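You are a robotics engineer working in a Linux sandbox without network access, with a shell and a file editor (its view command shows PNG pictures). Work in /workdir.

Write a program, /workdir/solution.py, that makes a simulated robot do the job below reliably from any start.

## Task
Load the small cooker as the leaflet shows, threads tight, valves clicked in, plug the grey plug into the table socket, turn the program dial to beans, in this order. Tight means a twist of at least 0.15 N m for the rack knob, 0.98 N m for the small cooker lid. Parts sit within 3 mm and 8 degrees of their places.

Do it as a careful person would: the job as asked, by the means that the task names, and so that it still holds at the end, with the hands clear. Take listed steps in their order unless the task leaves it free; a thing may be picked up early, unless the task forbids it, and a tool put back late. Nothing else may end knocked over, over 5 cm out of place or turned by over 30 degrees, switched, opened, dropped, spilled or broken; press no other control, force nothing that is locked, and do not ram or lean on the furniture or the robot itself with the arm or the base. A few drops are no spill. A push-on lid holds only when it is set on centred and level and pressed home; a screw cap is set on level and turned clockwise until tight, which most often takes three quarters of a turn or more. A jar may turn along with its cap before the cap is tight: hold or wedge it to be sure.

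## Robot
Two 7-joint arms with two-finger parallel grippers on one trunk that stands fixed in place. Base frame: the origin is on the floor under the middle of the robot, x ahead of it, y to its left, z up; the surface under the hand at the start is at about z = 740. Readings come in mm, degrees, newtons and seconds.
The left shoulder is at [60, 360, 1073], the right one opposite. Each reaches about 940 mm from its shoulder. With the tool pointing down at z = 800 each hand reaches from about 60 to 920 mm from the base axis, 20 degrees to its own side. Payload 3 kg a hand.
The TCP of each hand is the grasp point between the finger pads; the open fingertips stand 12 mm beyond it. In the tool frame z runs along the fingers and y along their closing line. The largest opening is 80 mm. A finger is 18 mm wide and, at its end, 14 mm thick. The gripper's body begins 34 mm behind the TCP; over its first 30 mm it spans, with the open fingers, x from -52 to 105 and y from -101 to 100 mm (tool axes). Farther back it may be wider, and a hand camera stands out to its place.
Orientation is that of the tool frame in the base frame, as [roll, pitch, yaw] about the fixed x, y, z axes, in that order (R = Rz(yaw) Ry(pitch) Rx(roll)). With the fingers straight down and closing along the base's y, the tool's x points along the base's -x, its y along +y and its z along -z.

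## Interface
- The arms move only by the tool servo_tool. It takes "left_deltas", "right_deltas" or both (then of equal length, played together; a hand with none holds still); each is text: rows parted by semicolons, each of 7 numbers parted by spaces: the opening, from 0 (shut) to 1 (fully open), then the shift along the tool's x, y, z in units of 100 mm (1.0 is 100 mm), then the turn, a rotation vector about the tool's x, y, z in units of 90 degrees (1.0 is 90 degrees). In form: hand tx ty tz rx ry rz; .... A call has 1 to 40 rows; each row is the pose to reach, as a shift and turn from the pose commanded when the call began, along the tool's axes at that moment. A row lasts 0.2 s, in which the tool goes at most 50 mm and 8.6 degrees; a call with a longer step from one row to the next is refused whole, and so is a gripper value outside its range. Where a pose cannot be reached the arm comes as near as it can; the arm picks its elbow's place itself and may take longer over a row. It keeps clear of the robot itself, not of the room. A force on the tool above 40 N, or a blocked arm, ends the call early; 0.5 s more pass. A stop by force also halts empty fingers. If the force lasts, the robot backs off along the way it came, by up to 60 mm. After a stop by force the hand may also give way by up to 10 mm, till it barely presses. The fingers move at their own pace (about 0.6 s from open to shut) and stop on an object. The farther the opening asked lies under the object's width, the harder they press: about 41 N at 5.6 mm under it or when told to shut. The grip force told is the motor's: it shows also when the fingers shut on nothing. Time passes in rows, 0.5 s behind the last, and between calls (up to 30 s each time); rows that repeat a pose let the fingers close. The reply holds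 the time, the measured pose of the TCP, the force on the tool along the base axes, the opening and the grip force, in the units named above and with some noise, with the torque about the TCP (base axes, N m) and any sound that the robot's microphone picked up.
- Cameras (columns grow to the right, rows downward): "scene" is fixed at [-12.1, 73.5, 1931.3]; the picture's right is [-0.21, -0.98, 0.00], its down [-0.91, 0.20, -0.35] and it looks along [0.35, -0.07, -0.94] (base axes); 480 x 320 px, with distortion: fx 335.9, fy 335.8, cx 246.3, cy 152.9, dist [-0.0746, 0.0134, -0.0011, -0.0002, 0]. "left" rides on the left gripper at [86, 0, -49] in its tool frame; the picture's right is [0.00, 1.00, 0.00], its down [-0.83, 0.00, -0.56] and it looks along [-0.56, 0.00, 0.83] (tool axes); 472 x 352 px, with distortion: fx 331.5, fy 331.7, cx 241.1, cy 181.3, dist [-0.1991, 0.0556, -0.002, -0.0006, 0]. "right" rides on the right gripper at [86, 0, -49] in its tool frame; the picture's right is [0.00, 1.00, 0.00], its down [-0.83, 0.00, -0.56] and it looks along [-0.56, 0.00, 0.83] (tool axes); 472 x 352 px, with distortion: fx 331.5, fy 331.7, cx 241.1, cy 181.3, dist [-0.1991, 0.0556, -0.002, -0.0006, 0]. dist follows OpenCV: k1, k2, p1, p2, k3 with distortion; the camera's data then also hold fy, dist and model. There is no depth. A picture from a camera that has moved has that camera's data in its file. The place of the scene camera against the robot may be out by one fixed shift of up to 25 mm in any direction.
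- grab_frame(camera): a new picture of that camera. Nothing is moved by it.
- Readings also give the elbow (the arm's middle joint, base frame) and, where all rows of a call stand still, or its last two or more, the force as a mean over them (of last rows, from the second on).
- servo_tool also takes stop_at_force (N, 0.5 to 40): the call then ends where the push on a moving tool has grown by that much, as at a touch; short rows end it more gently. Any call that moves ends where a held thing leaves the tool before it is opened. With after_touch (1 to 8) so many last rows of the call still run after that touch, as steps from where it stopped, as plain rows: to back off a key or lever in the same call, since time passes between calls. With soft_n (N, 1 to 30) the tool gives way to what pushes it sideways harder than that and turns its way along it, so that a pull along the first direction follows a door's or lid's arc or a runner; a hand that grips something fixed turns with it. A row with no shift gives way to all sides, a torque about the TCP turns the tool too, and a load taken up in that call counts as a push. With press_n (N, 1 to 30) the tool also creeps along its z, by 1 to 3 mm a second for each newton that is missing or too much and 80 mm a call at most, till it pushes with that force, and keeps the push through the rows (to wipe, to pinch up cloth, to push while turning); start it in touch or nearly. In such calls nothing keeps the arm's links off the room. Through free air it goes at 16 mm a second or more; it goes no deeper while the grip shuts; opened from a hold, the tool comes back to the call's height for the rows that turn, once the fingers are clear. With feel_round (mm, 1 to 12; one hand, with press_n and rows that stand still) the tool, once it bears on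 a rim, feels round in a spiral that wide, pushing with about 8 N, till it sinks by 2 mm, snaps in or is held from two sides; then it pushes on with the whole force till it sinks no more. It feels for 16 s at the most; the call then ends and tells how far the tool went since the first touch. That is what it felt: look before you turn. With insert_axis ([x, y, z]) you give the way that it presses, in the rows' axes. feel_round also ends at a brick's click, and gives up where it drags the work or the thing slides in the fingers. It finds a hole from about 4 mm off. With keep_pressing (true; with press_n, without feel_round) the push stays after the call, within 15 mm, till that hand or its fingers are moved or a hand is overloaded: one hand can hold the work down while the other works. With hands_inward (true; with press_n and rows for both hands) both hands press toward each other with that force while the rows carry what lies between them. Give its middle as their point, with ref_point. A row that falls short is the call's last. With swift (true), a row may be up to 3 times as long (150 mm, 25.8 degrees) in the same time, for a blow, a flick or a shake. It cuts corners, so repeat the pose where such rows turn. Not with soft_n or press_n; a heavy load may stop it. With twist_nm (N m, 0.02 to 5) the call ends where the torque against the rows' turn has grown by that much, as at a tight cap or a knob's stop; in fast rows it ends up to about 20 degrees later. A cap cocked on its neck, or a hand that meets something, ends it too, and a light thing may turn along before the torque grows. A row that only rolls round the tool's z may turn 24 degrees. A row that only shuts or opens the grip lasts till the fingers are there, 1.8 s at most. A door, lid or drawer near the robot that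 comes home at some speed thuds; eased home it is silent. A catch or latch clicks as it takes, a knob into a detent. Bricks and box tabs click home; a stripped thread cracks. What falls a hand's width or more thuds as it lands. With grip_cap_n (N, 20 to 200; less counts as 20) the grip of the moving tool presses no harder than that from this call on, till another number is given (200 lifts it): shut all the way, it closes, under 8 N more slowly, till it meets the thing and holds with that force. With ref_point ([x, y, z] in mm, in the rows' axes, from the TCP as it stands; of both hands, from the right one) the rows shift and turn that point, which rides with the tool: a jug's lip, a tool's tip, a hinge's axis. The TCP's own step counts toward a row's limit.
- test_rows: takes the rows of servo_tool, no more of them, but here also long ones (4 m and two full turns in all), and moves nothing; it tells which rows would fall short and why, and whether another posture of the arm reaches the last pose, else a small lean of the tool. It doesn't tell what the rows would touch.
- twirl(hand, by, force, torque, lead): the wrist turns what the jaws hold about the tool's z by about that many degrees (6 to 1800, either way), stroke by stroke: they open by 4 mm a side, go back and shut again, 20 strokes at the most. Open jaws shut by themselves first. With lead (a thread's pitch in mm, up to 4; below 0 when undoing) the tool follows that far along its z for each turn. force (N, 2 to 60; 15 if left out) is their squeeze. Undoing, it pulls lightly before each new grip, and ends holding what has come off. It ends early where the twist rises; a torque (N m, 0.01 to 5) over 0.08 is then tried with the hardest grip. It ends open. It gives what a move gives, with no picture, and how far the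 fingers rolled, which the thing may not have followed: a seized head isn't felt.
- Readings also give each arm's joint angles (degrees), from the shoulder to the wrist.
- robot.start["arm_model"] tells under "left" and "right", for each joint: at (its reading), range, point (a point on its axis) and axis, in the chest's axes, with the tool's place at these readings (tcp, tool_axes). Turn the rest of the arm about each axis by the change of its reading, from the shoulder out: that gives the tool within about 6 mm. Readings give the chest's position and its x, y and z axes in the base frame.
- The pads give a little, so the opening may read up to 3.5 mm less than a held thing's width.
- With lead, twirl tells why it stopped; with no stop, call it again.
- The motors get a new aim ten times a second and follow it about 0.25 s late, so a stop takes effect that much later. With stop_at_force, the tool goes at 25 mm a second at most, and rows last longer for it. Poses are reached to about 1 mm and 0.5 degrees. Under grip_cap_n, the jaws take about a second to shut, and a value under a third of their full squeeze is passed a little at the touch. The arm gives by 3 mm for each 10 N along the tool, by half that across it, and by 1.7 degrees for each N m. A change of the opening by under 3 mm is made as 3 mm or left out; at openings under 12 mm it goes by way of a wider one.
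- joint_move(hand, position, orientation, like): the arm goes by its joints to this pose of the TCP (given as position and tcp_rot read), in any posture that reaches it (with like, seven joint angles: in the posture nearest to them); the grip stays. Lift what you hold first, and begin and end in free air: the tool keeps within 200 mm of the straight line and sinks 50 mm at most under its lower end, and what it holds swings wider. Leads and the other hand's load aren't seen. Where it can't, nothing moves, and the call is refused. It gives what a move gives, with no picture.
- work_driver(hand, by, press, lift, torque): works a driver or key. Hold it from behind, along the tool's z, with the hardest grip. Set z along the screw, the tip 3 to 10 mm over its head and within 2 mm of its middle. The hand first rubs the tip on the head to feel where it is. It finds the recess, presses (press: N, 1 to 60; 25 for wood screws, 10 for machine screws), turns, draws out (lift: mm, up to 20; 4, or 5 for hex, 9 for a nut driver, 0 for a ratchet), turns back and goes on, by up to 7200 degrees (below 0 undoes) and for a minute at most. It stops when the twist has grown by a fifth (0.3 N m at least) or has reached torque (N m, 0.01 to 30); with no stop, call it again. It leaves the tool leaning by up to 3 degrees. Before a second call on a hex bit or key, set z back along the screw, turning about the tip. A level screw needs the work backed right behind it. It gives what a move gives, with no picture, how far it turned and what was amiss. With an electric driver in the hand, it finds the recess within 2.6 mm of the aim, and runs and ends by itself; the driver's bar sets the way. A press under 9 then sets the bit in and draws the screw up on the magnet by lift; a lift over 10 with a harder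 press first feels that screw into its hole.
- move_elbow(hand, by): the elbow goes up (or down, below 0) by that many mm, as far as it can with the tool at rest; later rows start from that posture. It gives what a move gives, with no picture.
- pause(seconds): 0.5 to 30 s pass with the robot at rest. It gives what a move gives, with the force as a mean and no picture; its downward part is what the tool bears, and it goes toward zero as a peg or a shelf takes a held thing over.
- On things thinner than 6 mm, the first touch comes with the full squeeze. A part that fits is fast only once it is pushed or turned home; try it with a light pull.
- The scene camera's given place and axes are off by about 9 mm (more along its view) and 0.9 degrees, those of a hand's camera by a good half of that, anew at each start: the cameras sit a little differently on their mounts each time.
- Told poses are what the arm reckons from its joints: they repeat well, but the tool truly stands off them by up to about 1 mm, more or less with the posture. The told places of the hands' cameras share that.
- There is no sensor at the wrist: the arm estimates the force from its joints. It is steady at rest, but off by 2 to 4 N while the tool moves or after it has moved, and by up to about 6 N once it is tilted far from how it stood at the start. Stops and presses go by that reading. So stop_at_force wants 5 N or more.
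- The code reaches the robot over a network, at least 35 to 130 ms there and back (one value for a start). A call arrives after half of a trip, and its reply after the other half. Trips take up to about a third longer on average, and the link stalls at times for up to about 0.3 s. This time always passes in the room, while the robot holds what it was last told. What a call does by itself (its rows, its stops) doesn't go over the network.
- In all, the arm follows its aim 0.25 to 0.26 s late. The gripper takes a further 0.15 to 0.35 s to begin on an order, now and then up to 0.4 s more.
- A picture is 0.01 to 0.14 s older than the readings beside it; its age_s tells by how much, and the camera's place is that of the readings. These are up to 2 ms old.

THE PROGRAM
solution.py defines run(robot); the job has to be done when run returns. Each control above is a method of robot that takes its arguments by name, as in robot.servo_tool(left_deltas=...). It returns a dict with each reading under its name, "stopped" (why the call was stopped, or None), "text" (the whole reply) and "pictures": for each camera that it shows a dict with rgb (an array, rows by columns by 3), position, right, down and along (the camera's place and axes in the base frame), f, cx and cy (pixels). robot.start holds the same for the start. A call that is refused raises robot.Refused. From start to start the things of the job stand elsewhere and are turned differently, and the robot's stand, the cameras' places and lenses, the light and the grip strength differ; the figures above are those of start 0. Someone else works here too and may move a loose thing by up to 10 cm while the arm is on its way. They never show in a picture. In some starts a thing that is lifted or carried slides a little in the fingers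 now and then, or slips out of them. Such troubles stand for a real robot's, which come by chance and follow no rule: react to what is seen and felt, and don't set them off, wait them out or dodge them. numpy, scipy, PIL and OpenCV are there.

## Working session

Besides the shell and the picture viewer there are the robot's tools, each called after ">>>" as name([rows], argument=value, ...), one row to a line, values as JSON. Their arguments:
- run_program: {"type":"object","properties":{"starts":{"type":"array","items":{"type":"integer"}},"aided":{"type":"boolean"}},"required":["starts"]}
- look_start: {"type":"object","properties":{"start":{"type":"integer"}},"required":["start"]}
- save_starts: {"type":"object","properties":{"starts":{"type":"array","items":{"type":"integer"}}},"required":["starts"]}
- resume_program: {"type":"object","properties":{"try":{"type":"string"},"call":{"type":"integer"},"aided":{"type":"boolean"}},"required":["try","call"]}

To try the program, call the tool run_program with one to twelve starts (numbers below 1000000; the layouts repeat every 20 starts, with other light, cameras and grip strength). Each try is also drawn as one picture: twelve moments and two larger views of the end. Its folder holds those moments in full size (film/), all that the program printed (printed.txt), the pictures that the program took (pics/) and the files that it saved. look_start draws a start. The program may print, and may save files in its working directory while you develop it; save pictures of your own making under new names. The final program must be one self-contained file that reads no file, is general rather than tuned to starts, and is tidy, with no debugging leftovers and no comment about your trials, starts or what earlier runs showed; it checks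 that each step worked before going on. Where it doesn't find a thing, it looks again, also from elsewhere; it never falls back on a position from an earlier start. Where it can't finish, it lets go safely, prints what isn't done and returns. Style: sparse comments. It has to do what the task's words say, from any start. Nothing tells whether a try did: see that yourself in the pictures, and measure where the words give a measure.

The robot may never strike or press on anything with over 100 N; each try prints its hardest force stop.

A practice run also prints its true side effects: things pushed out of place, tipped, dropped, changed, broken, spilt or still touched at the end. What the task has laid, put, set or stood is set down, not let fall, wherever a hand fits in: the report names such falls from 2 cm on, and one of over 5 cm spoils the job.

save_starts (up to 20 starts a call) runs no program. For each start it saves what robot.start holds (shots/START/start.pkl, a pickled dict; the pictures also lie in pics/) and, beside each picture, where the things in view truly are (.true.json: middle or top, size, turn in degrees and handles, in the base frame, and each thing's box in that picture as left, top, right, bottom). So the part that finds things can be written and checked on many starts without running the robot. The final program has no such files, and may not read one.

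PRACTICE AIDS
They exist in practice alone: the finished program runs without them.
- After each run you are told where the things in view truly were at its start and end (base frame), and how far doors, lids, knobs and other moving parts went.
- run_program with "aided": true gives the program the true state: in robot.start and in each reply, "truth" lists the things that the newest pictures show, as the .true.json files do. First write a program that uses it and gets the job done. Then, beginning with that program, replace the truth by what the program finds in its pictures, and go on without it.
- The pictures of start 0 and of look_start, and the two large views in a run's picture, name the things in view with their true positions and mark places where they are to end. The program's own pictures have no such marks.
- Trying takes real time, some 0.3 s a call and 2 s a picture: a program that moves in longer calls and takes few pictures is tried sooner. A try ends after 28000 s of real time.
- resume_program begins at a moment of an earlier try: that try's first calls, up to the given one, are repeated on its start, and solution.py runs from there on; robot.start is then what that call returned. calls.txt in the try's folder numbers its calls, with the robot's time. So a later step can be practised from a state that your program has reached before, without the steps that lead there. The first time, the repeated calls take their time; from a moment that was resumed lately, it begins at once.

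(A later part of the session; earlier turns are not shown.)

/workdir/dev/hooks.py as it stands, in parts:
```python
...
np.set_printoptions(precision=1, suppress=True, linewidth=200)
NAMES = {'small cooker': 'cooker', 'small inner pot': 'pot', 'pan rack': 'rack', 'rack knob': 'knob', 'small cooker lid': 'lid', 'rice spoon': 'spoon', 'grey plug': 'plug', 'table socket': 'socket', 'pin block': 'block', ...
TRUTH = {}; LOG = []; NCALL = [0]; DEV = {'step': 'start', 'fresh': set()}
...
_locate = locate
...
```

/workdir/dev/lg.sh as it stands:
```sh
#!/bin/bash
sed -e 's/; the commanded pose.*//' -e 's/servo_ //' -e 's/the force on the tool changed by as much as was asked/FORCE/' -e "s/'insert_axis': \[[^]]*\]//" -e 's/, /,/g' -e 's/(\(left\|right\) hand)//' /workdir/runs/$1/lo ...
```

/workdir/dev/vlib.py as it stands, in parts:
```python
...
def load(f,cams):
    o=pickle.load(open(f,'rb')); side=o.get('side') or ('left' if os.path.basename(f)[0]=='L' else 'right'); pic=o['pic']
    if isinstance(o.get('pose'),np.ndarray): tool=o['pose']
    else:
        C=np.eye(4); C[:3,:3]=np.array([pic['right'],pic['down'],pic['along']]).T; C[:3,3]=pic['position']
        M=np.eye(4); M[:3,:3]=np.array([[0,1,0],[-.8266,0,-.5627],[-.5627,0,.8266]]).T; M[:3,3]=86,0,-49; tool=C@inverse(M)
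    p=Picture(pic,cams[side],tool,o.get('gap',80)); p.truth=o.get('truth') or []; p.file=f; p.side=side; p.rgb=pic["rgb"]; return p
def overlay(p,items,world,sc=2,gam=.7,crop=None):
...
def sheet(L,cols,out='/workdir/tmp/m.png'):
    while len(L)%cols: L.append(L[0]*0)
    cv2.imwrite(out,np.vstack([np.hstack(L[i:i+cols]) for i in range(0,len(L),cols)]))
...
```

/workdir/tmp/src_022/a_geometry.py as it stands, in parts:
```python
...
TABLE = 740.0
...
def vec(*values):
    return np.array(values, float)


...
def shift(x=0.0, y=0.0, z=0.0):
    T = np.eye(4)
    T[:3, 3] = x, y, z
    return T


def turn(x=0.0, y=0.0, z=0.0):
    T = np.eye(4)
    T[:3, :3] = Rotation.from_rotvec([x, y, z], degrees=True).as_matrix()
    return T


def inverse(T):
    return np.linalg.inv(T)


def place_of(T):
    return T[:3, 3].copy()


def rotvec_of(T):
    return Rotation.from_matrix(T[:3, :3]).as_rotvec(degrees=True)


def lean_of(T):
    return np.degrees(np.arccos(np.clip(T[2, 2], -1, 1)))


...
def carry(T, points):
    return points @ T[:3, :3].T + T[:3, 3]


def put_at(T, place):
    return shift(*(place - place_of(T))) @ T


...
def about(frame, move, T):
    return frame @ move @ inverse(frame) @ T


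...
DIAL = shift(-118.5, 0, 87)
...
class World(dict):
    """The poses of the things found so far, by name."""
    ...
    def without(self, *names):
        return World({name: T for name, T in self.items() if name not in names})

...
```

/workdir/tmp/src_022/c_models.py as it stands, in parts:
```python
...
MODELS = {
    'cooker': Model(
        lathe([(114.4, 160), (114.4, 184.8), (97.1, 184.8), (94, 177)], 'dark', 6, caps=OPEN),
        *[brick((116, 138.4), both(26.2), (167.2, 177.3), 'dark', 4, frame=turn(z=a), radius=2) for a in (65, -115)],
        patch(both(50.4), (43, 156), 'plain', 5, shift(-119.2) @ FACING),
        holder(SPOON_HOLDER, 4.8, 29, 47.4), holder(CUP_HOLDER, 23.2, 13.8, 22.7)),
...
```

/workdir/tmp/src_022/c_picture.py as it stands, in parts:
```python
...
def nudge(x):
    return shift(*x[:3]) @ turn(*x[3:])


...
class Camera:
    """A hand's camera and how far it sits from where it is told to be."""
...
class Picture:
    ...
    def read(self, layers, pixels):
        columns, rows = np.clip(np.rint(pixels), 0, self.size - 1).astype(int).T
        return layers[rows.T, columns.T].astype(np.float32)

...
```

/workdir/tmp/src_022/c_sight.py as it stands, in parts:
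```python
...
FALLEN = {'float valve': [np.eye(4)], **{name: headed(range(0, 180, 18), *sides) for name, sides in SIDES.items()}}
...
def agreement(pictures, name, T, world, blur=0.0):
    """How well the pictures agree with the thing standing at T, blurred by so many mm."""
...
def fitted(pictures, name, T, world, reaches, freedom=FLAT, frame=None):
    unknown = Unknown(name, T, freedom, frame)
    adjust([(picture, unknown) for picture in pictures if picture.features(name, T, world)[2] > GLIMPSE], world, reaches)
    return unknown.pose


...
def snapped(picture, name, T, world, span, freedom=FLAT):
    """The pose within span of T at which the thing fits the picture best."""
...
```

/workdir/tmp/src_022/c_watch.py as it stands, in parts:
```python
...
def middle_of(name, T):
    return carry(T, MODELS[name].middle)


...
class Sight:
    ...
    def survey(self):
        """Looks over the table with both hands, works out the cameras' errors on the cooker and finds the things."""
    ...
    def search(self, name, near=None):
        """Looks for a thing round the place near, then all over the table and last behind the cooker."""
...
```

View /workdir/tmp/m1.png

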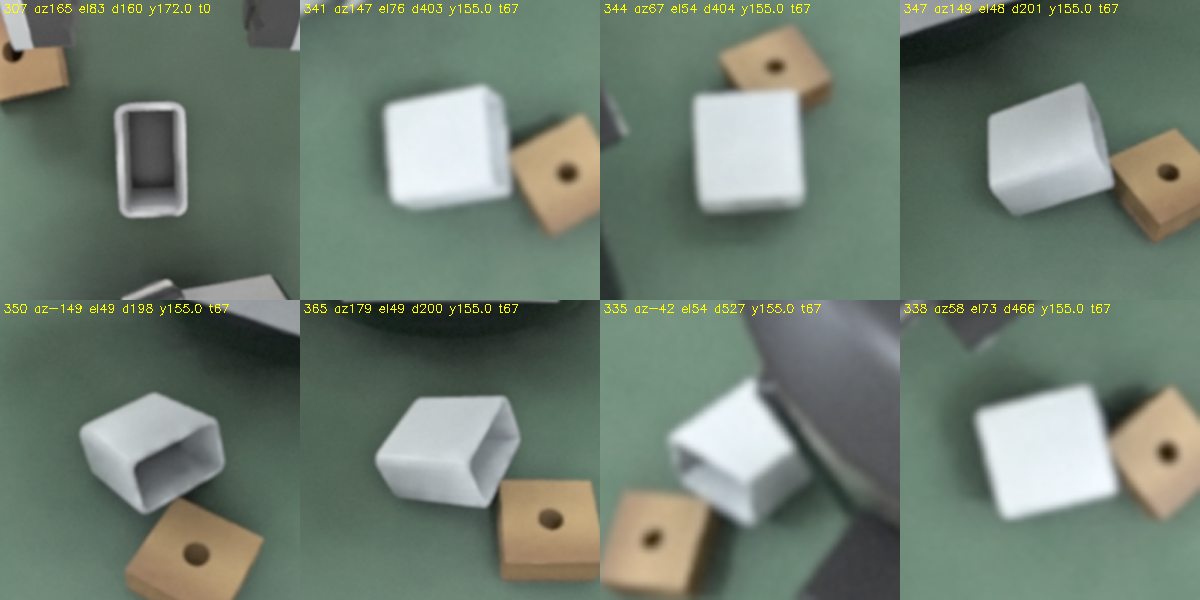

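View /workdir/tmp/m.png

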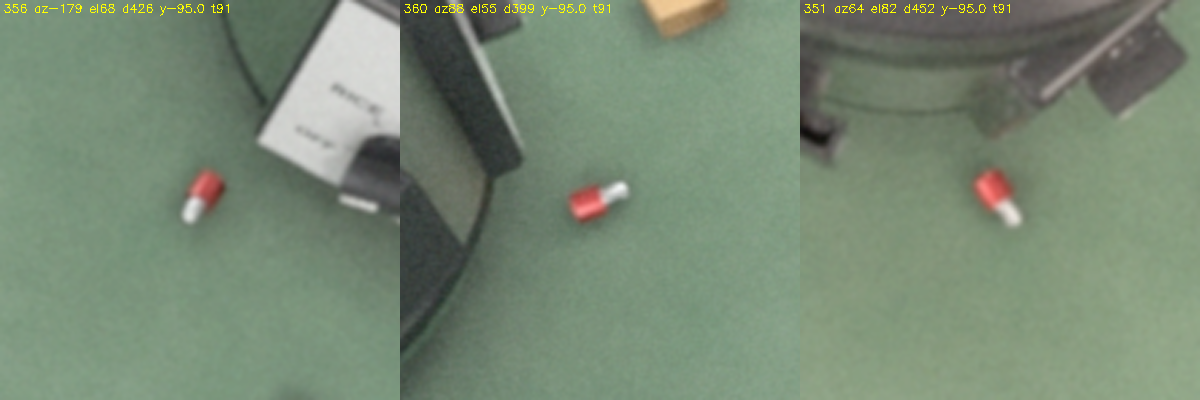

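```bash
cd /workdir; cat > dev/t36.py <<'EOF'
import re, sys, glob
n = 0
for pat in sys.argv[1:]:
  for d in sorted(glob.glob('/workdir/runs/%s_start*' % pat)):
    step = None; take = None; n += 1; lifts = 0; out = []
    for l in open(d + '/log.txt'):
        if l.startswith('STEP'): step = l.split(' real')[0][5:]
        if l.startswith('PLAN'): what = l.split(' left')[0].split(' right')[0][5:]
        m = re.search(r' p\[([^\]]*)\]', l)
        if not m: continue
        p = [round(float(v)) for v in m.group(1).split(',')]
        if "'grip_cap_n'" in l and step not in ('dial', 'centring'): take = p; lifts += 1
        if 'left the tool' in l: out.append('%s(#%d lift) from %s at %s' % (what, lifts, take, p))
    if out: print(d[-11:], lifts, 'lifts;', '; '.join(out))
print(n)
EOF
python dev/t36.py 015 016 017 020 024; dev/lg.sh 024_start87 200 | awk '/STEP pot/{p=1} /STEP rack/{p=0} p' | sed -e 's/q\[[^]]*\]//' | grep -v "^#.*gap \(80\|79\)" | head -24 | cut -c1-170;  dev/lg.sh 024_start86 300 | grep -a -B6 -A4 -m1 "hardest" | cut -c1-250
```

```text
015_start40 7 lifts; lid(#7 lift) from [335, -295, 825] at [467, 5, 1069]
015_start46 9 lifts; rack(#2 lift) from [376, 214, 845] at [375, 214, 899]
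015_start49 9 lifts; rice pan(#5 lift) from [329, 419, 786] at [437, 402, 946]
016_start52 15 lifts; spoon(#13 lift) from [500, -300, 755] at [501, -300, 1096]
016_start54 9 lifts; rack(#2 lift) from [279, 113, 845] at [279, 112, 902]; rice pan(#6 lift) from [519, 388, 786] at [520, 389, 930]
016_start57 15 lifts; rack(#2 lift) from [336, 276, 844] at [336, 276, 899]; bean pan(#4 lift) from [585, 541, 786] at [564, 290, 1027]
017_start57 10 lifts; bean pan(#3 lift) from [585, 542, 786] at [585, 542, 847]
017_start63 15 lifts; spoon(#12 lift) from [304, -643, 756] at [304, -644, 810]; spoon(#13 lift) from [306, -639, 756] at [305, -640, 985]
020_start67 13 lifts; bean pan(#4 lift) from [627, 499, 785] at [614, 300, 1026]; steam valve(#9 lift) from [318, 35, 758] at [319, 35, 1016]
020_start68 16 lifts; bean pan(#3 lift) from [668, 526, 785] at [668, 525, 929]
020_start69 9 lifts; lid(#9 lift) from [512, 324, 825] at [480, -82, 1077]
020_start72 15 lifts; spoon(#13 lift) from [471, -482, 754] at [514, -300, 908]
024_start86 15 lifts; bean pan(#3 lift) from [584, 457, 785] at [583, 457, 845]
024_start90 11 lifts; drip cup(#11 lift) from [423, -60, 777] at [381, -53, 819]
024_start92 16 lifts; spoon(#14 lift) from [500, -302, 756] at [500, -302, 815]
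024_start94 13 lifts; bean pan(#3 lift) from [487, 425, 786] at [487, 420, 1025]; rice pan(#5 lift) from [280, 430, 786] at [280, 430, 846]; float valve(#13 lift) from [222, -73, 756] at [247, 20, 870]
50
STEP pot real 322 cpu 62
PLAN pot left 8.3 [767.5 311.1 862. ] [655.4  41.  939. ] 0
#54 t103 l  p[768.1,311.1,981.5] r[-179.9,0.1,131.0] F[2.4,2.7,-1.3] M[-0.29,0.28,0.02] gap 40.2  
   look 055_pot l
   REFIT pot True rate 0.83 share 0.45 moved [0.4 0.2 0. ] at [698.4 251.  740. ] err [ 0.4 -1.   0. ] yaw 11.7/-94 tilt 0.0/0
#56 t105 l  p[767.3,310.9,894.3] r[-180.0,0.1,130.9] F[1.7,0.6,-0.3] M[0.0,0.27,0.04] gap 40.2  
#57 t108 l {'stop_at_force': 9} p[768.1,311.5,862.3] r[-180.0,0.1,130.9] F[0.4,1.2,-0.7] M[-0.09,0.02,0.18] gap 40.2  
#58 t110 l {'grip_cap_n': 200} p[768.1,311.3,862.4] r[-179.9,0.1,131.1] F[1.2,1.0,-0.7] M[-0.11,0.23,0.28] gap 2.7  
#59 t112 l  p[768.3,311.8,921.8] r[178.9,-0.6,130.9] F[0.7,2.9,-10.9] M[0.26,-0.23,-0.09] gap 6.6  
FAILURE the pot slipped in the hand
#60 t113 l  p[768.4,311.8,921.8] r[178.9,-0.6,130.9] F[0.9,3.2,-10.9] M[0.25,-0.24,-0.08] gap 6.6  
#62 t114 l  p[768.0,309.6,925.9] r[-179.7,1.1,131.1] F[0.9,0.4,-4.2] M[-0.12,-0.36,0.15] gap 2.7  
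#63 t115 l  p[767.7,312.6,921.3] r[-179.6,0.1,131.0] F[0.6,0.2,-3.4] M[0.07,-0.26,0.12] gap 2.7  
#64 t117 l {'stop_at_force': 7} p[768.2,311.2,914.5] r[-179.9,0.1,131.2] F[-1.2,2.8,-4.8] M[-0.04,-0.39,-0.21] gap 2.7  stopped in row 7 : FORCE
#65 t118 l  p[768.5,311.6,915.7] r[-180.0,-0.5,131.1] F[1.1,0.2,-5.3] M[0.24,-0.18,-0.14] gap 2.7  
#66 t120 l  p[768.8,311.8,916.0] r[-180.0,-0.5,131.0] F[1.5,1.2,-0.1] M[-0.17,0.16,0.24] gap 16.8  
#67 t122 l  p[769.6,311.7,1034.1] r[-179.3,-0.5,131.5] F[0.4,0.8,0.9] M[-0.16,0.19,-0.09] gap 16.8  
   look 068_pot l
   REFIT pot True rate 0.81 share 0.56 moved [-2.3 10.5  0. ] at [696.2 261.3 740.2] err [ 0.2 -0.7  0.2] yaw -53.3/-100 tilt 0.1/0
#70 t126 l  p[400.7,600.3,1149.5] r[179.8,0.1,-145.1] F[2.2,0.3,-0.1] M[0.09,-0.01,-0.03] gap 16.8  
   look 074_pot r
   look 081_pot l
   REFIT cooker True rate 0.68 share 1.00 moved [ 0.2 -0.2  0. ] at [590.7 -24.5 740. ] err [ 0.7 -0.5  0. ] yaw 0.2/0 tilt 0.0/0
PLAN pot left 8.3 [753.3 333.6 862. ] [655.5  40.8 939. ] 0
#59 t108 l  p[693.6,270.1,922.1] r[179.8,-0.3,105.3] F[0.3,-1.1,-5.5] M[0.24,-0.37,-0.11] gap 3.9 q[4,26,5,106,-3,48,-64] 
#61 t112 l  p[630.0,0.3,1087.8] r[-179.7,0.4,104.7] F[1.1,-0.9,-4.9] M[0.26,-0.21,-0.18] gap 3.9 q[20,23,15,86,-6,72,-40] 
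#62 t112 l  p[629.5,0.3,1085.3] r[180.0,0.0,105.2] F[1.6,0.6,-4.7] M[0.12,-0.16,0.08] gap 3.9 q[20,23,15,86,-6,72,-39] 
#63 t114 l  p[629.0,0.1,1060.3] r[180.0,0.0,105.2] F[1.8,-1.3,-5.4] M[0.35,-0.2,-0.05] gap 3.9 q[20,23,15,89,-6,68,-39] 
#64 t120 l {'stop_at_force': 10} p[629.8,0.7,937.7] r[-179.9,0.0,105.1] F[0.0,-1.0,-3.0] M[0.28,-0.25,-0.02] gap 3.5 q[20,30,14,97,-8,54,-38] stopped in row 31 : FORCE
#65 t121 l  p[629.6,0.5,938.9] r[-179.9,-0.1,105.1] F[-0.2,-1.4,-4.9] M[0.48,-0.18,-0.17] gap 3.5 q[20,30,14,97,-8,54,-38] 
#66 t122 l  p[628.9,-0.2,937.8] r[179.8,-0.2,105.1] F[-3.4,3.8,13.4] M[-0.03,-0.41,-0.02] gap 33.5 q[21,30,14,97,-9,54,-37] stops so far: 1,the hardest at 40 N | stopped in row 1 : the force on the tool passed its limit at 40 N (the readings are from
#67 t124 l  p[627.7,-0.6,1057.6] r[179.9,-0.3,105.1] F[0.6,-1.1,-1.4] M[0.23,0.2,-0.18] gap 33.9 q[20,23,15,89,-7,68,-39] stops so far: 1,the hardest at 40 N
#69 t127 l  p[540.5,-67.4,1126.3] r[179.7,-33.9,90.1] F[1.0,0.1,-0.6] M[0.04,0.13,-0.08] gap 79.6 q[42,38,14,56,-30,113,-41] stops so far: 1,the hardest at 40 N
   look 070_pot l
   REFIT pot True rate 0.94 share 1.00 moved [1.5 2.2 0. ] at [541.9 -21.5 800. ] err [0.9 0.5 0. ] yaw 0.2/-90 tilt 0.0/0
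```

```bash
cd /workdir; for n in 85 86 87 88 89 90 91 92 93 94; do echo $n $(grep -a -E "^    (cooker|leaflet|pot) " runs/024_start$n/log.txt | cut -c1-60) $(grep -a "LOCATE leaflet" runs/024_start$n/log.txt); done; cat dev/ov.py | head -40; cat dev/offline.py
```

```text
85 cooker at [639.3 -23. 740. ] err [-0.7 1. 0. ] yaw - leaflet at [933.1 -20.7 740. ] yaw -0 pot at [751.6 249.6 740. ] err [-0.4 0.6 0. ] yaw 1.3/ LOCATE leaflet 0.53
86 cooker at [540.5 -23.7 740. ] err [0.5 0.3 0. ] yaw -0.1 leaflet at [833. -26.4 740. ] yaw -0 pot at [603.7 245.9 740. ] err [ 0.7 -0.1 0. ] yaw 0.6/ LOCATE leaflet 0.62
87 cooker at [590.5 -24.3 740. ] err [ 0.5 -0.3 0. ] yaw 0 leaflet at [895.6 -24.4 740. ] yaw 0 pot at [698. 250.8 740. ] err [ 0. -1.2 0. ] yaw 11.0 LOCATE leaflet 0.57
88 cooker at [490.4 -23. 740. ] err [0.4 1. 0. ] yaw -0.1 leaflet at [782.6 -23.8 740. ] yaw -0 pot at [562.9 263.2 740. ] err [0.9 1.2 0. ] yaw -2.4/-1 LOCATE leaflet 0.60
89 cooker at [491. -73.1 740. ] err [1. 0.9 0. ] yaw 0.1/ leaflet at [782.8 -65.9 740. ] yaw -0 pot at [577.5 212.2 740. ] err [1.5 1.2 0. ] yaw -2.1/0 LOCATE leaflet 0.59
90 cooker at [590.8 -73.7 740. ] err [0.8 0.3 0. ] yaw -0.0 leaflet at [883.6 -75.4 740. ] yaw -0 pot at [701.8 231.5 740. ] err [0.8 0.5 0. ] yaw -1.9/-8 LOCATE leaflet 0.58
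91 cooker at [540.6 -23.3 740. ] err [0.6 0.7 0. ] yaw 0.1/ leaflet at [833. -24.3 740. ] yaw -0 pot at [645.8 245.1 740. ] err [0.8 0.1 0. ] yaw 3.6/-92 LOCATE leaflet 0.62
92 cooker at [639.8 26. 740. ] err [-0.2 0. 0. ] yaw 0 leaflet at [933.4 25.7 740. ] yaw -1 pot at [739.5 294. 740. ] err [-0.5 -0. 0. ] yaw 13.6 LOCATE leaflet 0.54
93 cooker at [539. -22.7 740. ] err [-1. 1.3 0. ] yaw 0 leaflet at [830.8 -23.9 740. ] yaw 0 pot at [628.2 238.2 740. ] err [-0.8 1.2 0. ] yaw 0.9/ LOCATE leaflet 0.61
94 cooker at [489.5 -74.6 740. ] err [-0.5 -0.6 0. ] yaw - leaflet at [781.3 -77.4 740. ] yaw 0 pot at [570.9 184.9 740. ] err [-1.1 -1.1 0. ] yaw 3.5/ LOCATE leaflet 0.61
# overlay of the believed world on saved pictures: ov.py names scale cropW cropH cols files...
exec(open('/workdir/dev/vlib.py').read())
names=sys.argv[1].split(','); sc=int(sys.argv[2]); L=[]
for f in sys.argv[6:]:
    f='/workdir/runs/'+f; o=pickle.load(open(f,'rb')); cam=Camera(); cam.error=o['error']; cam.offset=nudge(o['error'])
    p=load(f,{o['side']:cam}); w=World(o['world'])
    L.append(overlay(p,[(n,w[n]) for n in names if n in w],w,sc,crop=(int(sys.argv[3]),int(sys.argv[4])) if int(sys.argv[3]) else None))
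sheet(L,int(sys.argv[5]))
import os,sys,glob,json,pickle,time
os.chdir('/workdir/tmp')
exec(''.join(open(f).read() for f in sorted(glob.glob('/workdir/src/[a-z]_*.py')))+open('/workdir/dev/hooks.py').read())
class Fake:
    def __init__(s,n):
        s.start=pickle.load(open(f'/workdir/shots/{n}/start.pkl','rb'))
def layout(n):
    TRUTH.clear()
    for f in glob.glob(f'/workdir/shots/{n}/**/*.true.json',recursive=True):
        d=json.load(open(f)); note_truth({'truth':d if isinstance(d,list) else d.get('things',d)})
    for f in glob.glob(f'/workdir/runs/009_start{n}/[LR]_*.pkl'): note_truth(pickle.load(open(f,'rb')))
    w=World({k:true_pose(k) for k in TRUTH if k in SHAPES}); c=w['cooker']; w['dial']=c@DIAL
    w.setdefault('leaflet',c@shift(288)); w.setdefault('socket',c@shift(190.5,-420)); w.setdefault('block',c@shift(-220,-35))
    link=Link(Fake(n)); return w,[Arm(link,s,w) for s in ('left','right')]
def describe(T):
    z=T[:3,2]; return 'p%s tilt %.0f to az %.0f, cam az %.0f z%.1f'%(place_of(T).round(),180-lean_of(T),bearing(z),bearing(T[:3,0]),T[2,0])
```

```bash
cd /workdir; cat dev/vlib.py; cat > dev/t37.py <<'EOF'
exec(open('/workdir/dev/vlib.py').read())
import glob
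for d in sorted(glob.glob('/workdir/runs/02[24]_start*')):
    w, outline = pickle.load(open(d + '/survey.pkl', 'rb')); w = World(w)
    files = sorted(glob.glob(d + '/*_surve.pkl'))
    later = sorted(glob.glob(d + '/*_pot.pkl')) + sorted(glob.glob(d + '/*_lid.pkl'))
    cams = {}
    for f in later + sorted(glob.glob(d + '/*_spoon.pkl')) + sorted(glob.glob(d + '/*_float.pkl')):
        o = pickle.load(open(f, 'rb'))
        if o['side'] not in cams: c = Camera(); c.error = o['error']; c.offset = nudge(o['error']); cams[o['side']] = c
    if len(cams) < 2: continue
    pics = [load(f, cams) for f in files]; C = place_of(w['cooker']); T0 = w['leaflet']; rest = w.without('leaflet')
    res = []
    for dx, dy in [(0, 0), (-12, 0), (12, 0), (0, 9), (0, -9)]:
        T = fitted(pics, 'leaflet', shift(dx, dy) @ T0, rest, (4, 3, 2))
        res.append('%s %.2f' % ((place_of(T) - C)[:2].round(), agreement(pics, 'leaflet', T, rest)))
    print(d[-11:], (place_of(T0) - C)[:2].round(), *res, flush=True)
EOF
export OMP_NUM_THREADS=1 OPENBLAS_NUM_THREADS=1; python dev/t37.py
```

```text
exec(open('/workdir/dev/offline.py').read())
np.set_printoptions(precision=2, suppress=True, linewidth=200)
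def truth_world(truth, prior=None):
    TRUTH.clear(); note_truth({'truth':truth}); w=World()
    for k in TRUTH:
        if k in MODELS and k!='leaflet':
            w[k]=true_pose(k)
    return w
def load(f,cams):
    o=pickle.load(open(f,'rb')); side=o.get('side') or ('left' if os.path.basename(f)[0]=='L' else 'right'); pic=o['pic']
    if isinstance(o.get('pose'),np.ndarray): tool=o['pose']
    else:
        C=np.eye(4); C[:3,:3]=np.array([pic['right'],pic['down'],pic['along']]).T; C[:3,3]=pic['position']
        M=np.eye(4); M[:3,:3]=np.array([[0,1,0],[-.8266,0,-.5627],[-.5627,0,.8266]]).T; M[:3,3]=86,0,-49; tool=C@inverse(M)
    p=Picture(pic,cams[side],tool,o.get('gap',80)); p.truth=o.get('truth') or []; p.file=f; p.side=side; p.rgb=pic["rgb"]; return p
def overlay(p,items,world,sc=2,gam=.7,crop=None):
    im=cv2.resize((255*(p.rgb[...,::-1]/255.)**gam).astype(np.uint8),None,fx=sc,fy=sc,interpolation=cv2.INTER_CUBIC); us=[]
    for name,T in items:
        e,s,_=p.features(name,T,world); m=MODELS[name]
        for u in p.project(carry(T,m.points[e]))[0]:
            cv2.circle(im,tuple(np.round((u+.5)*sc-.5).astype(int).tolist()),1,(255,0,255),-1); us.append((u+.5)*sc)
    if crop:
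        us=np.array(us) if us else np.zeros((1,2)); im=cv2.getRectSubPix(im,crop,tuple(np.round((us.min(0)+us.max(0))/2).tolist()))
    im=np.ascontiguousarray(im[::-1,::-1]); cv2.putText(im,'/'.join(getattr(p,'file','').split('/')[-2:])[:-4],(3,12),0,.4,(0,255,255),1); return im
def sheet(L,cols,out='/workdir/tmp/m.png'):
    while len(L)%cols: L.append(L[0]*0)
    cv2.imwrite(out,np.vstack([np.hstack(L[i:i+cols]) for i in range(0,len(L),cols)]))
FLAT=(3,3,0,0,0,3)

def dataset(d):
    cams={'left':Camera(),'right':Camera()}; S=[]; shared={}; last=World()
    files=sorted(glob.glob(d+'/[LR]_*.pkl')+glob.glob(d+'/*_look.pkl')+glob.glob(d+'/*_over.pkl')*('009' not in d))
    for f in files:
        p=load(f,cams); w=truth_world(p.truth)
        for k in list(w):
            t=TRUTH[k]
            if (k in('float valve','spoon') and 5<t['tilt']<85) or (k not in ('float valve','spoon','plug','dial','socket') and t.get('tilt',0)>2): del w[k]
            elif k=='float valve' and t['tilt']>60 and t['foot_top_z']!=[740,754]: del w[k]
        last.update(w); last['leaflet']=last['cooker']@shift(288) if 'cooker' in last else np.eye(4); p.world=World(last); p.items=[]
        for k,T in w.items():
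            if k=='dial' and 'cooker' not in w: continue
            key=(k,)+tuple(T.round(1).ravel())
            up=T[2,3]>760 and k!='dial'
            u=shared.setdefault(key,Unknown(k,T,(1,1,.5*up,0,0,2) if k!='dial' else (1,1,1,1,0,0)))
            if p.features(k,T,p.world)[2]>.3: p.items.append(u); S.append((p,u))
    return cams,S
_features=Picture.features
Picture.features=lambda s,name,T,world:_features(s,name,T,getattr(s,'world',world))

def survey_set(d):
    cams={'left':Camera(),'right':Camera()}
    P=[load(f,cams) for f in sorted(glob.glob(d+'/*_[LR][oic][01].pkl'))]; w=World()
    for p in P: w.update(truth_world(p.truth))
    w['leaflet']=w['cooker']@shift(288); w['dial']=w['cooker']@DIAL@turn(x=-120)
    return cams,P,w
SURVEYS=[d for d in sorted(glob.glob('/workdir/runs/01[23]_start*')) if len(glob.glob(d+'/*_L*.pkl'))>5]
def calibrated(d):
    cams,P,w=survey_set(d)
    for dd,errs,ww in pickle.load(open('/workdir/tmp/survey_fits.pkl','rb')):
        if dd==d:
            for k in cams: cams[k].error=errs[k].copy(); cams[k].offset=nudge(errs[k])
            return cams,P,World(ww)
def err(name,T,R):
    if T is None: return np.array([999,0])
    m=MODELS[name].middle; sym={'rack':120,'block':90,'drip cup':180}.get(name,360); a=bearing((T@inverse(R))[:3,0])
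    if name in('pot','bean pan','rice pan','knob','steam valve'): a=0; m=m*vec(0,0,1)
    if name in('rack','block','drip cup'): m=m*vec(0,0,1)
    return np.array([norm(carry(T,m)-carry(R,m)),(a+sym/2)%sym-sym/2])
022_start77 [293.   0.] [292.   0.] 0.62 [279.  -2.] 0.32 [305.   1.] 0.45 [292.   9.] 0.59 [292.  -9.] 0.60
022_start80 [292.  -0.] [292.  -0.] 0.62 [280.  -2.] 0.33 [303.   2.] 0.39 [292.   9.] 0.58 [292.  -9.] 0.60
022_start81 [293.  -0.] [293.  -0.] 0.59 [280.  -2.] 0.30 [304.  -1.] 0.47 [293.   9.] 0.58 [293. -10.] 0.58
022_start83 [292.   4.] [291.   2.] 0.62 [280.   2.] 0.32 [303.   5.] 0.42 [291.  10.] 0.58 [291.  -7.] 0.60
022_start84 [292.  -1.] [293.  -1.] 0.63 [279.  -2.] 0.30 [305.  -0.] 0.53 [293.   8.] 0.61 [293. -10.] 0.61
024_start85 [294.   2.] [294.   2.] 0.53 [281.   2.] 0.23 [307.   1.] 0.42 [294.   9.] 0.53 [294.  -8.] 0.51
024_start86 [293.  -3.] [292.  -2.] 0.62 [280.  -4.] 0.32 [306.  -0.] 0.44 [292.   8.] 0.61 [292. -13.] 0.60
024_start87 [305.  -0.] [307.  -1.] 0.57 [292.  -0.] 0.57 [316.  -3.] 0.32 [307.   7.] 0.56 [307. -12.] 0.54
024_start88 [292.  -1.] [292.  -0.] 0.61 [281.  -2.] 0.34 [303.  -1.] 0.39 [292.   8.] 0.58 [292. -10.] 0.59
024_start89 [292.   7.] [292.   8.] 0.59 [281.   5.] 0.32 [303.   7.] 0.41 [292.  16.] 0.55 [292.  -2.] 0.60
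024_start90 [293.  -2.] [292.  -1.] 0.58 [280.  -3.] 0.31 [305.  -3.] 0.39 [293.   7.] 0.56 [292. -11.] 0.55
024_start91 [292.  -1.] [292.  -1.] 0.61 [279.  -3.] 0.30 [305.  -1.] 0.55 [292.   9.] 0.59 [292. -10.] 0.59
024_start92 [294.  -0.] [294.  -0.] 0.54 [282.  -3.] 0.26 [306.   2.] 0.37 [294.   9.] 0.51 [294.  -9.] 0.54
024_start93 [292.  -1.] [292.  -1.] 0.62 [279.  -3.] 0.28 [303.  -0.] 0.44 [292.   8.] 0.60 [292.  -9.] 0.59
024_start94 [292.  -3.] [292.  -3.] 0.61 [280.  -3.] 0.34 [304.  -3.] 0.48 [292.   7.] 0.59 [292. -11.] 0.59
```

```bash
cd /workdir; for n in 86 87 88 89 91 92 93; do echo $n $(grep -a DIAL runs/024_start$n/log.txt | sed 's/DIAL//; s/rate //' | tr '\n' ';'); done; dev/lg.sh 024_start88 200 | awk '/STEP dial/{p=1} p' | sed -e 's/q\[[^]]*\]//' | head -22 | cut -c1-150;  dev/lg.sh 024_start92 250 | awk '/STEP spoon/{p=1} p' | head -40 | cut -c1-200
```

```text
86 -120.7 0.75 0.0; -45.1 0.70 75.4; 45.2 0.67 164.4; 90.2 0.74 210.0;
87 -120.1 0.72 0.0; -50.5 0.71 70.2; 45.1 0.67 163.9; 90.5 0.77 210.0;
88 -120.3 0.73 0.0; -45.1 0.69 75.1; 45.1 0.63 164.1; 90.9 0.77 210.0;
89 -120.3 0.68 0.0; -45.4 0.70 75.2; 45.4 0.69 164.7; 91.3 0.80 210.0;
91 -120.2 0.75 0.0; -45.8 0.67 75.0; 46.0 0.66 165.3; 91.0 0.77 210.0;
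92 -119.8 0.71 0.0; -44.9 0.71 75.2; 43.5 0.69 163.2; 90.0 0.86 210.0;
93 -120.6 0.68 0.0; -44.8 0.70 75.2; 45.9 0.68 165.4; 91.3 0.80 210.0;
STEP dial real 1418 cpu 93
#391 t924 r  p[400.0,-600.0,1149.9] r[-179.9,0.1,145.1] F[0.0,0.8,0.7] M[-0.06,-0.07,0.02] gap 44.5  
#393 t933 l  p[302.5,-24.0,826.2] r[-179.6,-74.9,-0.2] F[0.7,1.0,-0.6] M[-0.27,0.01,0.28] gap 54.6  
   look 394_dial l
   DIAL -120.3 rate 0.73 0.0
#395 t936 l  p[325.8,-23.1,827.4] r[114.0,-56.3,62.3] F[2.0,1.2,-0.2] M[-0.31,0.06,0.19] gap 54.6  
#396 t938 l {'stop_at_force': 8} p[351.5,-24.2,827.2] r[113.3,-56.7,62.3] F[1.7,1.5,-0.2] M[-0.23,0.03,0.08] gap 54.6  
#397 t940 l {'grip_cap_n': 20} p[351.4,-23.7,826.9] r[113.4,-56.7,62.3] F[2.1,1.5,-0.6] M[-0.34,-0.11,0.18] gap 35.9  
#398 t944 l  p[351.4,-24.7,826.7] r[-104.6,-42.9,-69.3] F[0.8,-3.4,-1.6] M[-0.25,0.09,0.17] gap 35.9  
#399 t946 l  p[351.4,-24.7,826.7] r[-104.5,-42.9,-69.2] F[2.3,0.7,-1.9] M[-0.23,-0.04,0.18] gap 55.9  
#400 t948 l  p[326.2,-22.6,827.7] r[-104.5,-42.9,-69.2] F[3.2,0.9,-1.5] M[-0.38,-0.04,0.24] gap 55.9  
#401 t950 l  p[301.6,-23.8,826.8] r[179.0,-75.0,1.1] F[2.9,1.4,-2.2] M[-0.26,0.16,0.1] gap 55.9  
   look 402_dial l
   DIAL -45.1 rate 0.69 75.1
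#403 t953 l  p[325.4,-23.8,826.3] r[104.1,-43.0,69.5] F[2.0,0.1,0.0] M[-0.41,0.03,0.25] gap 35.9  
#404 t955 l {'stop_at_force': 8} p[352.1,-23.0,827.1] r[104.7,-42.8,69.2] F[1.3,0.1,-0.9] M[-0.35,-0.1,0.22] gap 35.9  
#405 t957 l {'grip_cap_n': 20} p[350.6,-23.3,827.0] r[104.5,-42.9,69.4] F[-2.2,-0.5,0.6] M[-0.31,0.0,0.36] gap 12.0  
#406 t962 l  p[350.5,-25.1,827.2] r[-105.1,-43.1,-68.7] F[-4.0,-2.3,-0.6] M[-0.37,0.16,0.26] gap 12.0  
#407 t964 l  p[350.5,-25.1,827.2] r[-105.0,-43.1,-68.7] F[1.9,0.6,-0.4] M[-0.4,0.2,0.15] gap 32.0  
#408 t966 l  p[328.7,-22.0,827.6] r[-104.2,-42.7,-69.2] F[2.7,-0.3,0.0] M[-0.35,0.24,0.26] gap 32.0  
#409 t968 l  p[301.1,-23.9,826.7] r[179.3,-75.2,0.8] F[3.1,-0.8,-1.2] M[-0.27,-0.04,0.31] gap 32.0  
   look 410_dial l
STEP spoon real 1492 cpu 93
PLAN spoon right 28.9 [ 459.2 -480.6  756. ] [571.6 151.7 929.6] 28
#391 t881 r  p[519.7,-131.4,1190.1] r[-177.7,-40.0,116.3] F[-1.0,0.1,1.2] M[-0.13,-0.05,-0.08] gap 35.9 q[23,-4,-11,109,37,89,70] 
#392 t884 joint_ r  p[403.9,-474.8,1189.6] r[179.7,28.0,173.7] F[1.9,1.1,1.4] M[-0.08,0.3,-0.28] gap 35.9 q[-74,-68,34,150,53,76,-54] 
#394 t887 r  p[402.1,-475.9,861.8] r[-179.8,28.0,174.0] F[1.8,-1.2,1.8] M[0.13,0.4,-0.16] gap 35.9 q[-89,-46,91,166,117,41,-92] 
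#395 t888 r  p[403.5,-475.1,862.8] r[-179.8,28.0,174.0] F[0.4,0.4,0.4] M[-0.22,0.17,-0.17] gap 35.9 q[-88,-46,90,166,116,41,-92] 
   look 396_spoon r
   REFIT spoon True rate 0.82 share 1.00 moved [ 1.  -0.5  0. ] at [ 564.7 -492.1  746.7] err [ 1.1 -0.1 -0.3] yaw 174.0/174 tilt 90.0/90
#397 t890 r  p[445.6,-478.7,783.8] r[-179.8,28.0,174.5] F[-0.4,-0.7,2.0] M[-0.11,0.18,-0.25] gap 35.9 q[-110,-54,114,154,131,45,-98] 
#398 t893 r {'stop_at_force': 9} p[459.9,-481.5,756.6] r[179.7,27.8,173.8] F[-1.2,-1.4,1.2] M[0.12,-0.02,-0.07] gap 35.9 q[-114,-58,118,150,134,47,-98] 
#399 t895 r {'grip_cap_n': 200} p[459.9,-481.5,756.7] r[179.7,27.8,173.8] F[-1.2,-1.4,1.3] M[0.13,-0.02,-0.05] gap 17.2 q[-114,-58,118,150,134,47,-98] 
#400 t897 r  p[459.7,-480.8,816.3] r[179.7,27.8,173.7] F[-0.1,0.9,0.5] M[-0.15,0.24,-0.2] gap 17.2 q[-107,-51,108,154,123,43,-94] 
#402 t900 r  p[458.1,-480.8,1190.2] r[179.7,27.9,173.7] F[0.3,0.9,-1.2] M[-0.16,0.13,-0.25] gap 17.2 q[-77,-60,41,144,56,71,-52] 
#403 test r (row 20: the arm is stretched; short by 19.0 mm and 4.0 degrees; another posture of the arm reaches the last pose)
#404 test r (row 19: the arm is stretched; short by 15.0 mm and 3.0 degrees; another posture of the arm reaches the last pose)
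#405 test r (row 20: joint 7 at its end (1 is at the shoulder); short by 16.0 mm and 6.0 degrees; another posture of the arm reaches the last pose)
#406 test r (row 20: joint 7 at its end (1 is at the shoulder); short by 16.0 mm and 7.0 degrees; another posture of the arm reaches the last pose)
FAILURE there is no way to carry the spoon
#407 t902 r  p[458.2,-480.8,1190.2] r[179.7,27.9,173.7] F[0.1,0.9,-1.2] M[-0.18,0.09,-0.27] gap 17.2 q[-77,-60,41,144,56,71,-52] 
#409 t905 r  p[460.7,-482.0,816.0] r[179.7,27.9,173.7] F[1.9,-1.0,0.3] M[-0.07,0.34,-0.24] gap 17.2 q[-109,-48,108,153,123,40,-96] 
#410 t910 r {'stop_at_force': 7} p[460.3,-481.3,756.5] r[179.8,27.8,173.7] F[0.3,-1.6,0.7] M[0.02,0.15,-0.24] gap 17.2 q[-116,-56,119,149,134,44,-100] stopped in row 21 : FORCE
#411 t912 r  p[460.4,-481.2,757.3] r[179.7,27.9,173.7] F[-1.2,-1.2,-0.4] M[-0.03,-0.1,-0.23] gap 17.2 q[-116,-56,119,149,134,44,-100] 
#412 t913 r  p[460.4,-481.3,757.3] r[179.7,27.9,173.7] F[-1.3,-1.1,0.0] M[-0.06,-0.11,-0.22] gap 31.2 q[-116,-56,119,149,134,44,-100] 
#413 t915 r  p[460.3,-481.6,877.8] r[179.7,27.8,173.6] F[0.3,-1.1,2.7] M[0.1,0.12,-0.19] gap 31.2 q[-96,-41,93,156,109,36,-88] 
   look 414_spoon r
   REFIT spoon True rate 0.84 share 0.69 moved [ 0.8 -0.2  0. ] at [ 565.4 -492.8  746.7] err [ 0.9 -0.7 -0.3] yaw 173.9/174 tilt 90.0/90
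#416 t919 r  p[672.7,-99.8,1131.6] r[-180.0,-3.9,-86.5] F[-1.5,-0.2,0.0] M[-0.02,0.01,-0.17] gap 79.6 q[-106,-43,105,79,37,88,-91] 
#417 t920 r  p[674.8,-101.9,1132.2] r[180.0,-3.9,-87.1] F[-1.3,0.4,1.2] M[-0.16,0.03,-0.05] gap 79.6 q[-107,-43,105,79,37,88,-91] 
   look 418_spoon r
#420 t925 r  p[400.5,-599.8,1151.7] r[-180.0,-0.1,145.1] F[-1.7,-0.6,0.8] M[-0.1,-0.34,-0.24] gap 79.6 q[-104,-48,52,130,36,86,-32] 
#421 t926 r  p[400.5,-599.5,1150.0] r[-180.0,-0.1,145.1] F[1.1,-1.2,-0.2] M[-0.07,0.07,-0.06] gap 79.6 q[-104,-48,52,130,36,86,-32] 
#423 t930 l  p[553.5,124.0,1129.6] r[180.0,-4.1,143.3] F[-0.9,0.8,2.1] M[-0.14,-0.07,0.23] gap 80.0 q[20,0,5,109,-1,75,-11] 
   look 424_spoon l
   REFIT cooker True rate 0.51 share 0.53 moved [ 0.  -0.1  0. ] at [639.6  25.2 740. ] err [-0.4 -0.8  0. ] yaw 0.4/0 tilt 0.0/0
PLAN spoon right 11.5 [ 474.  -483.   754.2] [ 513.  -300.   754.2] 0
#426 t936 l  p[400.1,601.0,1149.6] r[-179.8,0.2,-145.1] F[-1.0,1.1,2.6] M[-0.09,-0.06,0.16] gap 80.0 q[-10,-28,-22,133,-10,73,9] 
#428 t939 r  p[475.5,-484.6,874.1] r[-180.0,0.2,173.8] F[-0.2,-1.3,2.5] M[0.12,0.02,-0.34] gap 35.9 q[-107,-43,96,145,62,50,-53] 
#429 t940 r  p[473.8,-483.4,874.1] r[179.5,-0.1,173.8] F[0.3,0.4,0.1] M[-0.02,0.08,-0.19] gap 35.9 q[-107,-42,96,145,62,50,-53] 
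   look 430_spoon r
   REFIT spoon True rate 0.89 share 0.93 moved [-0.7  0.5  0. ] at [ 564.7 -492.3  746.7] err [ 0.2 -0.3 -0.3] yaw 173.9/174 tilt 90.0/90
```

```bash
cd /workdir; cat > dev/t38.py <<'EOF'
exec(open('/workdir/dev/vlib.py').read())
import glob
def get(f):
    o = pickle.load(open(f, 'rb')); cam = Camera(); cam.error = o['error']; cam.offset = nudge(o['error'])
    return load(f, {o['side']: cam}), World(o['world']), o
for f in sorted(glob.glob('/workdir/runs/02[024]_start*/*_dial.pkl')):
    picture, w, o = get(f)
    now = [t.get('now') for t in o['truth'] if t['name'] == 'program dial']
    if o['pose'][2, 3] > 850: continue
    pivot, world = w['cooker'] @ DIAL, w.without('dial')
    poses = [snapped(picture, 'dial', pivot @ turn(x=a), world, 4, (2, 2, 2, 0, 0, 0)) for a in range(-126, 100, 9)]
    poses.sort(key=lambda T: -agreement([picture], 'dial', T, world, .7))
    res = []
    for T in poses[:4]:
        T = fitted([picture], 'dial', T, world, (5, 3, 2), (2, 2, 2, 6, 0, 0), put_at(pivot, place_of(T)))
        res.append((round(agreement([picture], 'dial', T, world), 2), round(rotvec_of(inverse(pivot) @ T)[0] + 120 - now[0], 1)))
    if res[0][0] < .6 or abs(max(res)[1]) > 1.5: print(f[-24:], now, [(float(a), float(b)) for a, b in res], flush=True)
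EOF
export OMP_NUM_THREADS=1 OPENBLAS_NUM_THREADS=1; time python dev/t38.py
```

```text
020_start57/369_dial.pkl [164.8] [(0.75, 0.5), (0.7, 0.8), (0.68, -0.9), (0.75, 2.1)]
020_start66/375_dial.pkl [0.0] [(0.72, 1.1), (0.72, 1.3), (0.74, 0.9), (0.74, 4.1)]
020_start66/399_dial.pkl [210.0] [(0.76, 2.0), (0.47, -192.7), (0.76, 2.2), (0.76, 1.9)]
024_start86/473_dial.pkl [0.0] [(0.75, -0.7), (0.75, -1.0), (0.75, -0.5), (0.76, 3.2)]
024_start88/418_dial.pkl [210.0] [(0.39, -191.4), (0.73, 1.0), (0.73, 1.1), (0.73, 0.9)]
real	0m54.612s
user	0m53.838s
sys	0m0.295s
```

```bash
cd /workdir; grep -a -B4 "^STUDY" runs/024_start90/log.txt | grep -a "look\|STUDY\|LOCATE" | head -24 | cut -c1-80; cat > dev/t39.py <<'EOF'
exec(open('/workdir/dev/vlib.py').read())
DEV['log'] = open('/dev/null', 'w')
d = '/workdir/runs/024_start90/'
w0, outline = pickle.load(open(d + 'survey.pkl', 'rb'))
groups = []; last = []
for l in open(d + 'log.txt'):
    if l.startswith('   look'): last.append(l.split()[1])
    if l.startswith('   LOCATE'): cur = last; last = []
    if l.startswith('STUDY'): groups.append(cur)
L = []
for g in groups[:8]:
    os_ = [pickle.load(open(d + n + '.pkl', 'rb')) for n in g]; cams = {}
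    for o in os_: c = Camera(); c.error = o['error']; c.offset = nudge(o['error']); cams[o['side']] = c
    pics = [load(d + n + '.pkl', cams) for n in g]; w = World(os_[0]['world']); name = 'drip cup'; t0 = time.time()
    rate, T = _locate(pics, name, w, outline, vec(390, -65, 750), 0, FALLEN[name])
    if T is None: print(g, 'none'); continue
    res = []
    for x, y in itertools.product((0, -20, 20), repeat=2):
        S = about(shift(*middle_of(name, T)), turn(x, y), T); S = shift(z=TABLE - carry(S, MODELS[name].points)[:, 2].min()) @ S
        S = fitted(pics, name, S, w, (14, 10, 7, 4, 2), (10, 10, 10, 20, 20, 20), shift(*middle_of(name, S)))
        res.append((agreement(pics, name, S, w), S))
    r, S = max(res, key=lambda p: p[0])
    print(g, '%.2f' % rate, middle_of(name, T), '->', np.array([r for r, _ in res]), middle_of(name, S), 'lean %.0f' % lean_of(S), 'low %.1f' % carry(S, MODELS[name].points)[:, 2].min(), '%.1fs' % (time.time() - t0))
    L += [overlay(p, [(name, S)], w, 2, crop=(260, 260)) for p in pics]
sheet(L[:12], 4)
EOF
export OMP_NUM_THREADS=1 OPENBLAS_NUM_THREADS=1; time python dev/t39.py
```

```text
   look 347_drip r
   look 350_drip r
   LOCATE drip cup 0.43 at [387.8 -62.6 751.7] err [-13.2  10.4  11.7] yaw -22.6
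STUDY drip cup False true [401.0, -73.0, 759.0] 155.0 67
   LOCATE drip cup 0.74 at [383.4 -58.3 751.7] err [-17.6  14.7  11.7] yaw -26.3
   look 365_drip r
   LOCATE drip cup 0.40 at [431.3 -72.1 751.7] err [30.3  0.9 11.7] yaw 170.9/0 
STUDY drip cup False true [401.0, -73.0, 759.0] 155.0 67
   look 392_drip r
   look 395_drip r
   LOCATE drip cup 0.43 at [387.4 -62.6 751.7] err [-13.6  10.4  11.7] yaw -22.4
STUDY drip cup False true [401.0, -73.0, 759.0] 155.0 67
   look 404_drip r
   look 407_drip r
   LOCATE drip cup 0.45 at [387.1 -62.8 751.7] err [-13.9  10.2  11.7] yaw -21.7
STUDY drip cup False true [401.0, -73.0, 759.0] 155.0 67
   look 421_drip r
   look 424_drip r
   LOCATE drip cup 0.45 at [387.3 -62.8 751.7] err [-13.7  10.2  11.7] yaw -22.2
STUDY drip cup False true [401.0, -73.0, 759.0] 155.0 67
   look 437_drip r
   look 440_drip r
   LOCATE drip cup 0.34 at [386.2 -71.2 751.7] err [-14.8   1.8  11.7] yaw -19.2
STUDY drip cup False true [401.0, -73.0, 759.0] 155.0 67
['347_drip', '350_drip'] 0.43 [407.62 -70.74 751.7 ] -> [0.52 0.43 0.57 0.55 0.51 0.57 0.43 0.4  0.45] [404.88 -72.27 756.4 ] lean 102 low 735.8 0.7s
['365_drip'] 0.42 [406.73 -73.89 751.7 ] -> [0.45 0.45 0.85 0.85 0.85 0.77 0.47 0.43 0.48] [402.96 -73.05 757.76] lean 67 low 738.3 0.3s
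['392_drip', '395_drip'] 0.43 [407.17 -70.74 751.7 ] -> [0.6  0.41 0.6  0.6  0.42 0.6  0.44 0.4  0.5 ] [405.15 -72.09 756.25] lean 102 low 736.0 0.6s
['404_drip', '407_drip'] 0.44 [406.93 -70.73 751.7 ] -> [0.57 0.45 0.56 0.58 0.41 0.57 0.43 0.48 0.46] [404.7  -72.69 754.15] lean 92 low 736.5 0.6s
['421_drip', '424_drip'] 0.45 [407.22 -70.87 751.7 ] -> [0.63 0.41 0.58 0.63 0.39 0.58 0.41 0.4  0.45] [406.13 -71.92 753.72] lean 95 low 735.7 0.6s
['437_drip', '440_drip'] 0.30 [405.64 -73.25 751.7 ] -> [0.83 0.83 0.83 0.83 0.83 0.83 0.34 0.31 0.34] [402.05 -72.97 758.45] lean 67 low 739.1 0.6s
['474_drip', '477_drip'] 0.44 [407.44 -70.74 751.7 ] -> [0.61 0.37 0.61 0.57 0.47 0.61 0.41 0.47 0.51] [405.66 -72.04 755.74] lean 101 low 735.8 0.6s
['494_drip'] 0.41 [409.89 -70.   751.7 ] -> [0.67 0.66 0.51 0.64 0.38 0.19 0.48 0.27 0.16] [410.11 -71.01 750.13] lean 84 low 732.3 0.3s
real	0m5.218s
user	0m5.018s
sys	0m0.119s
```

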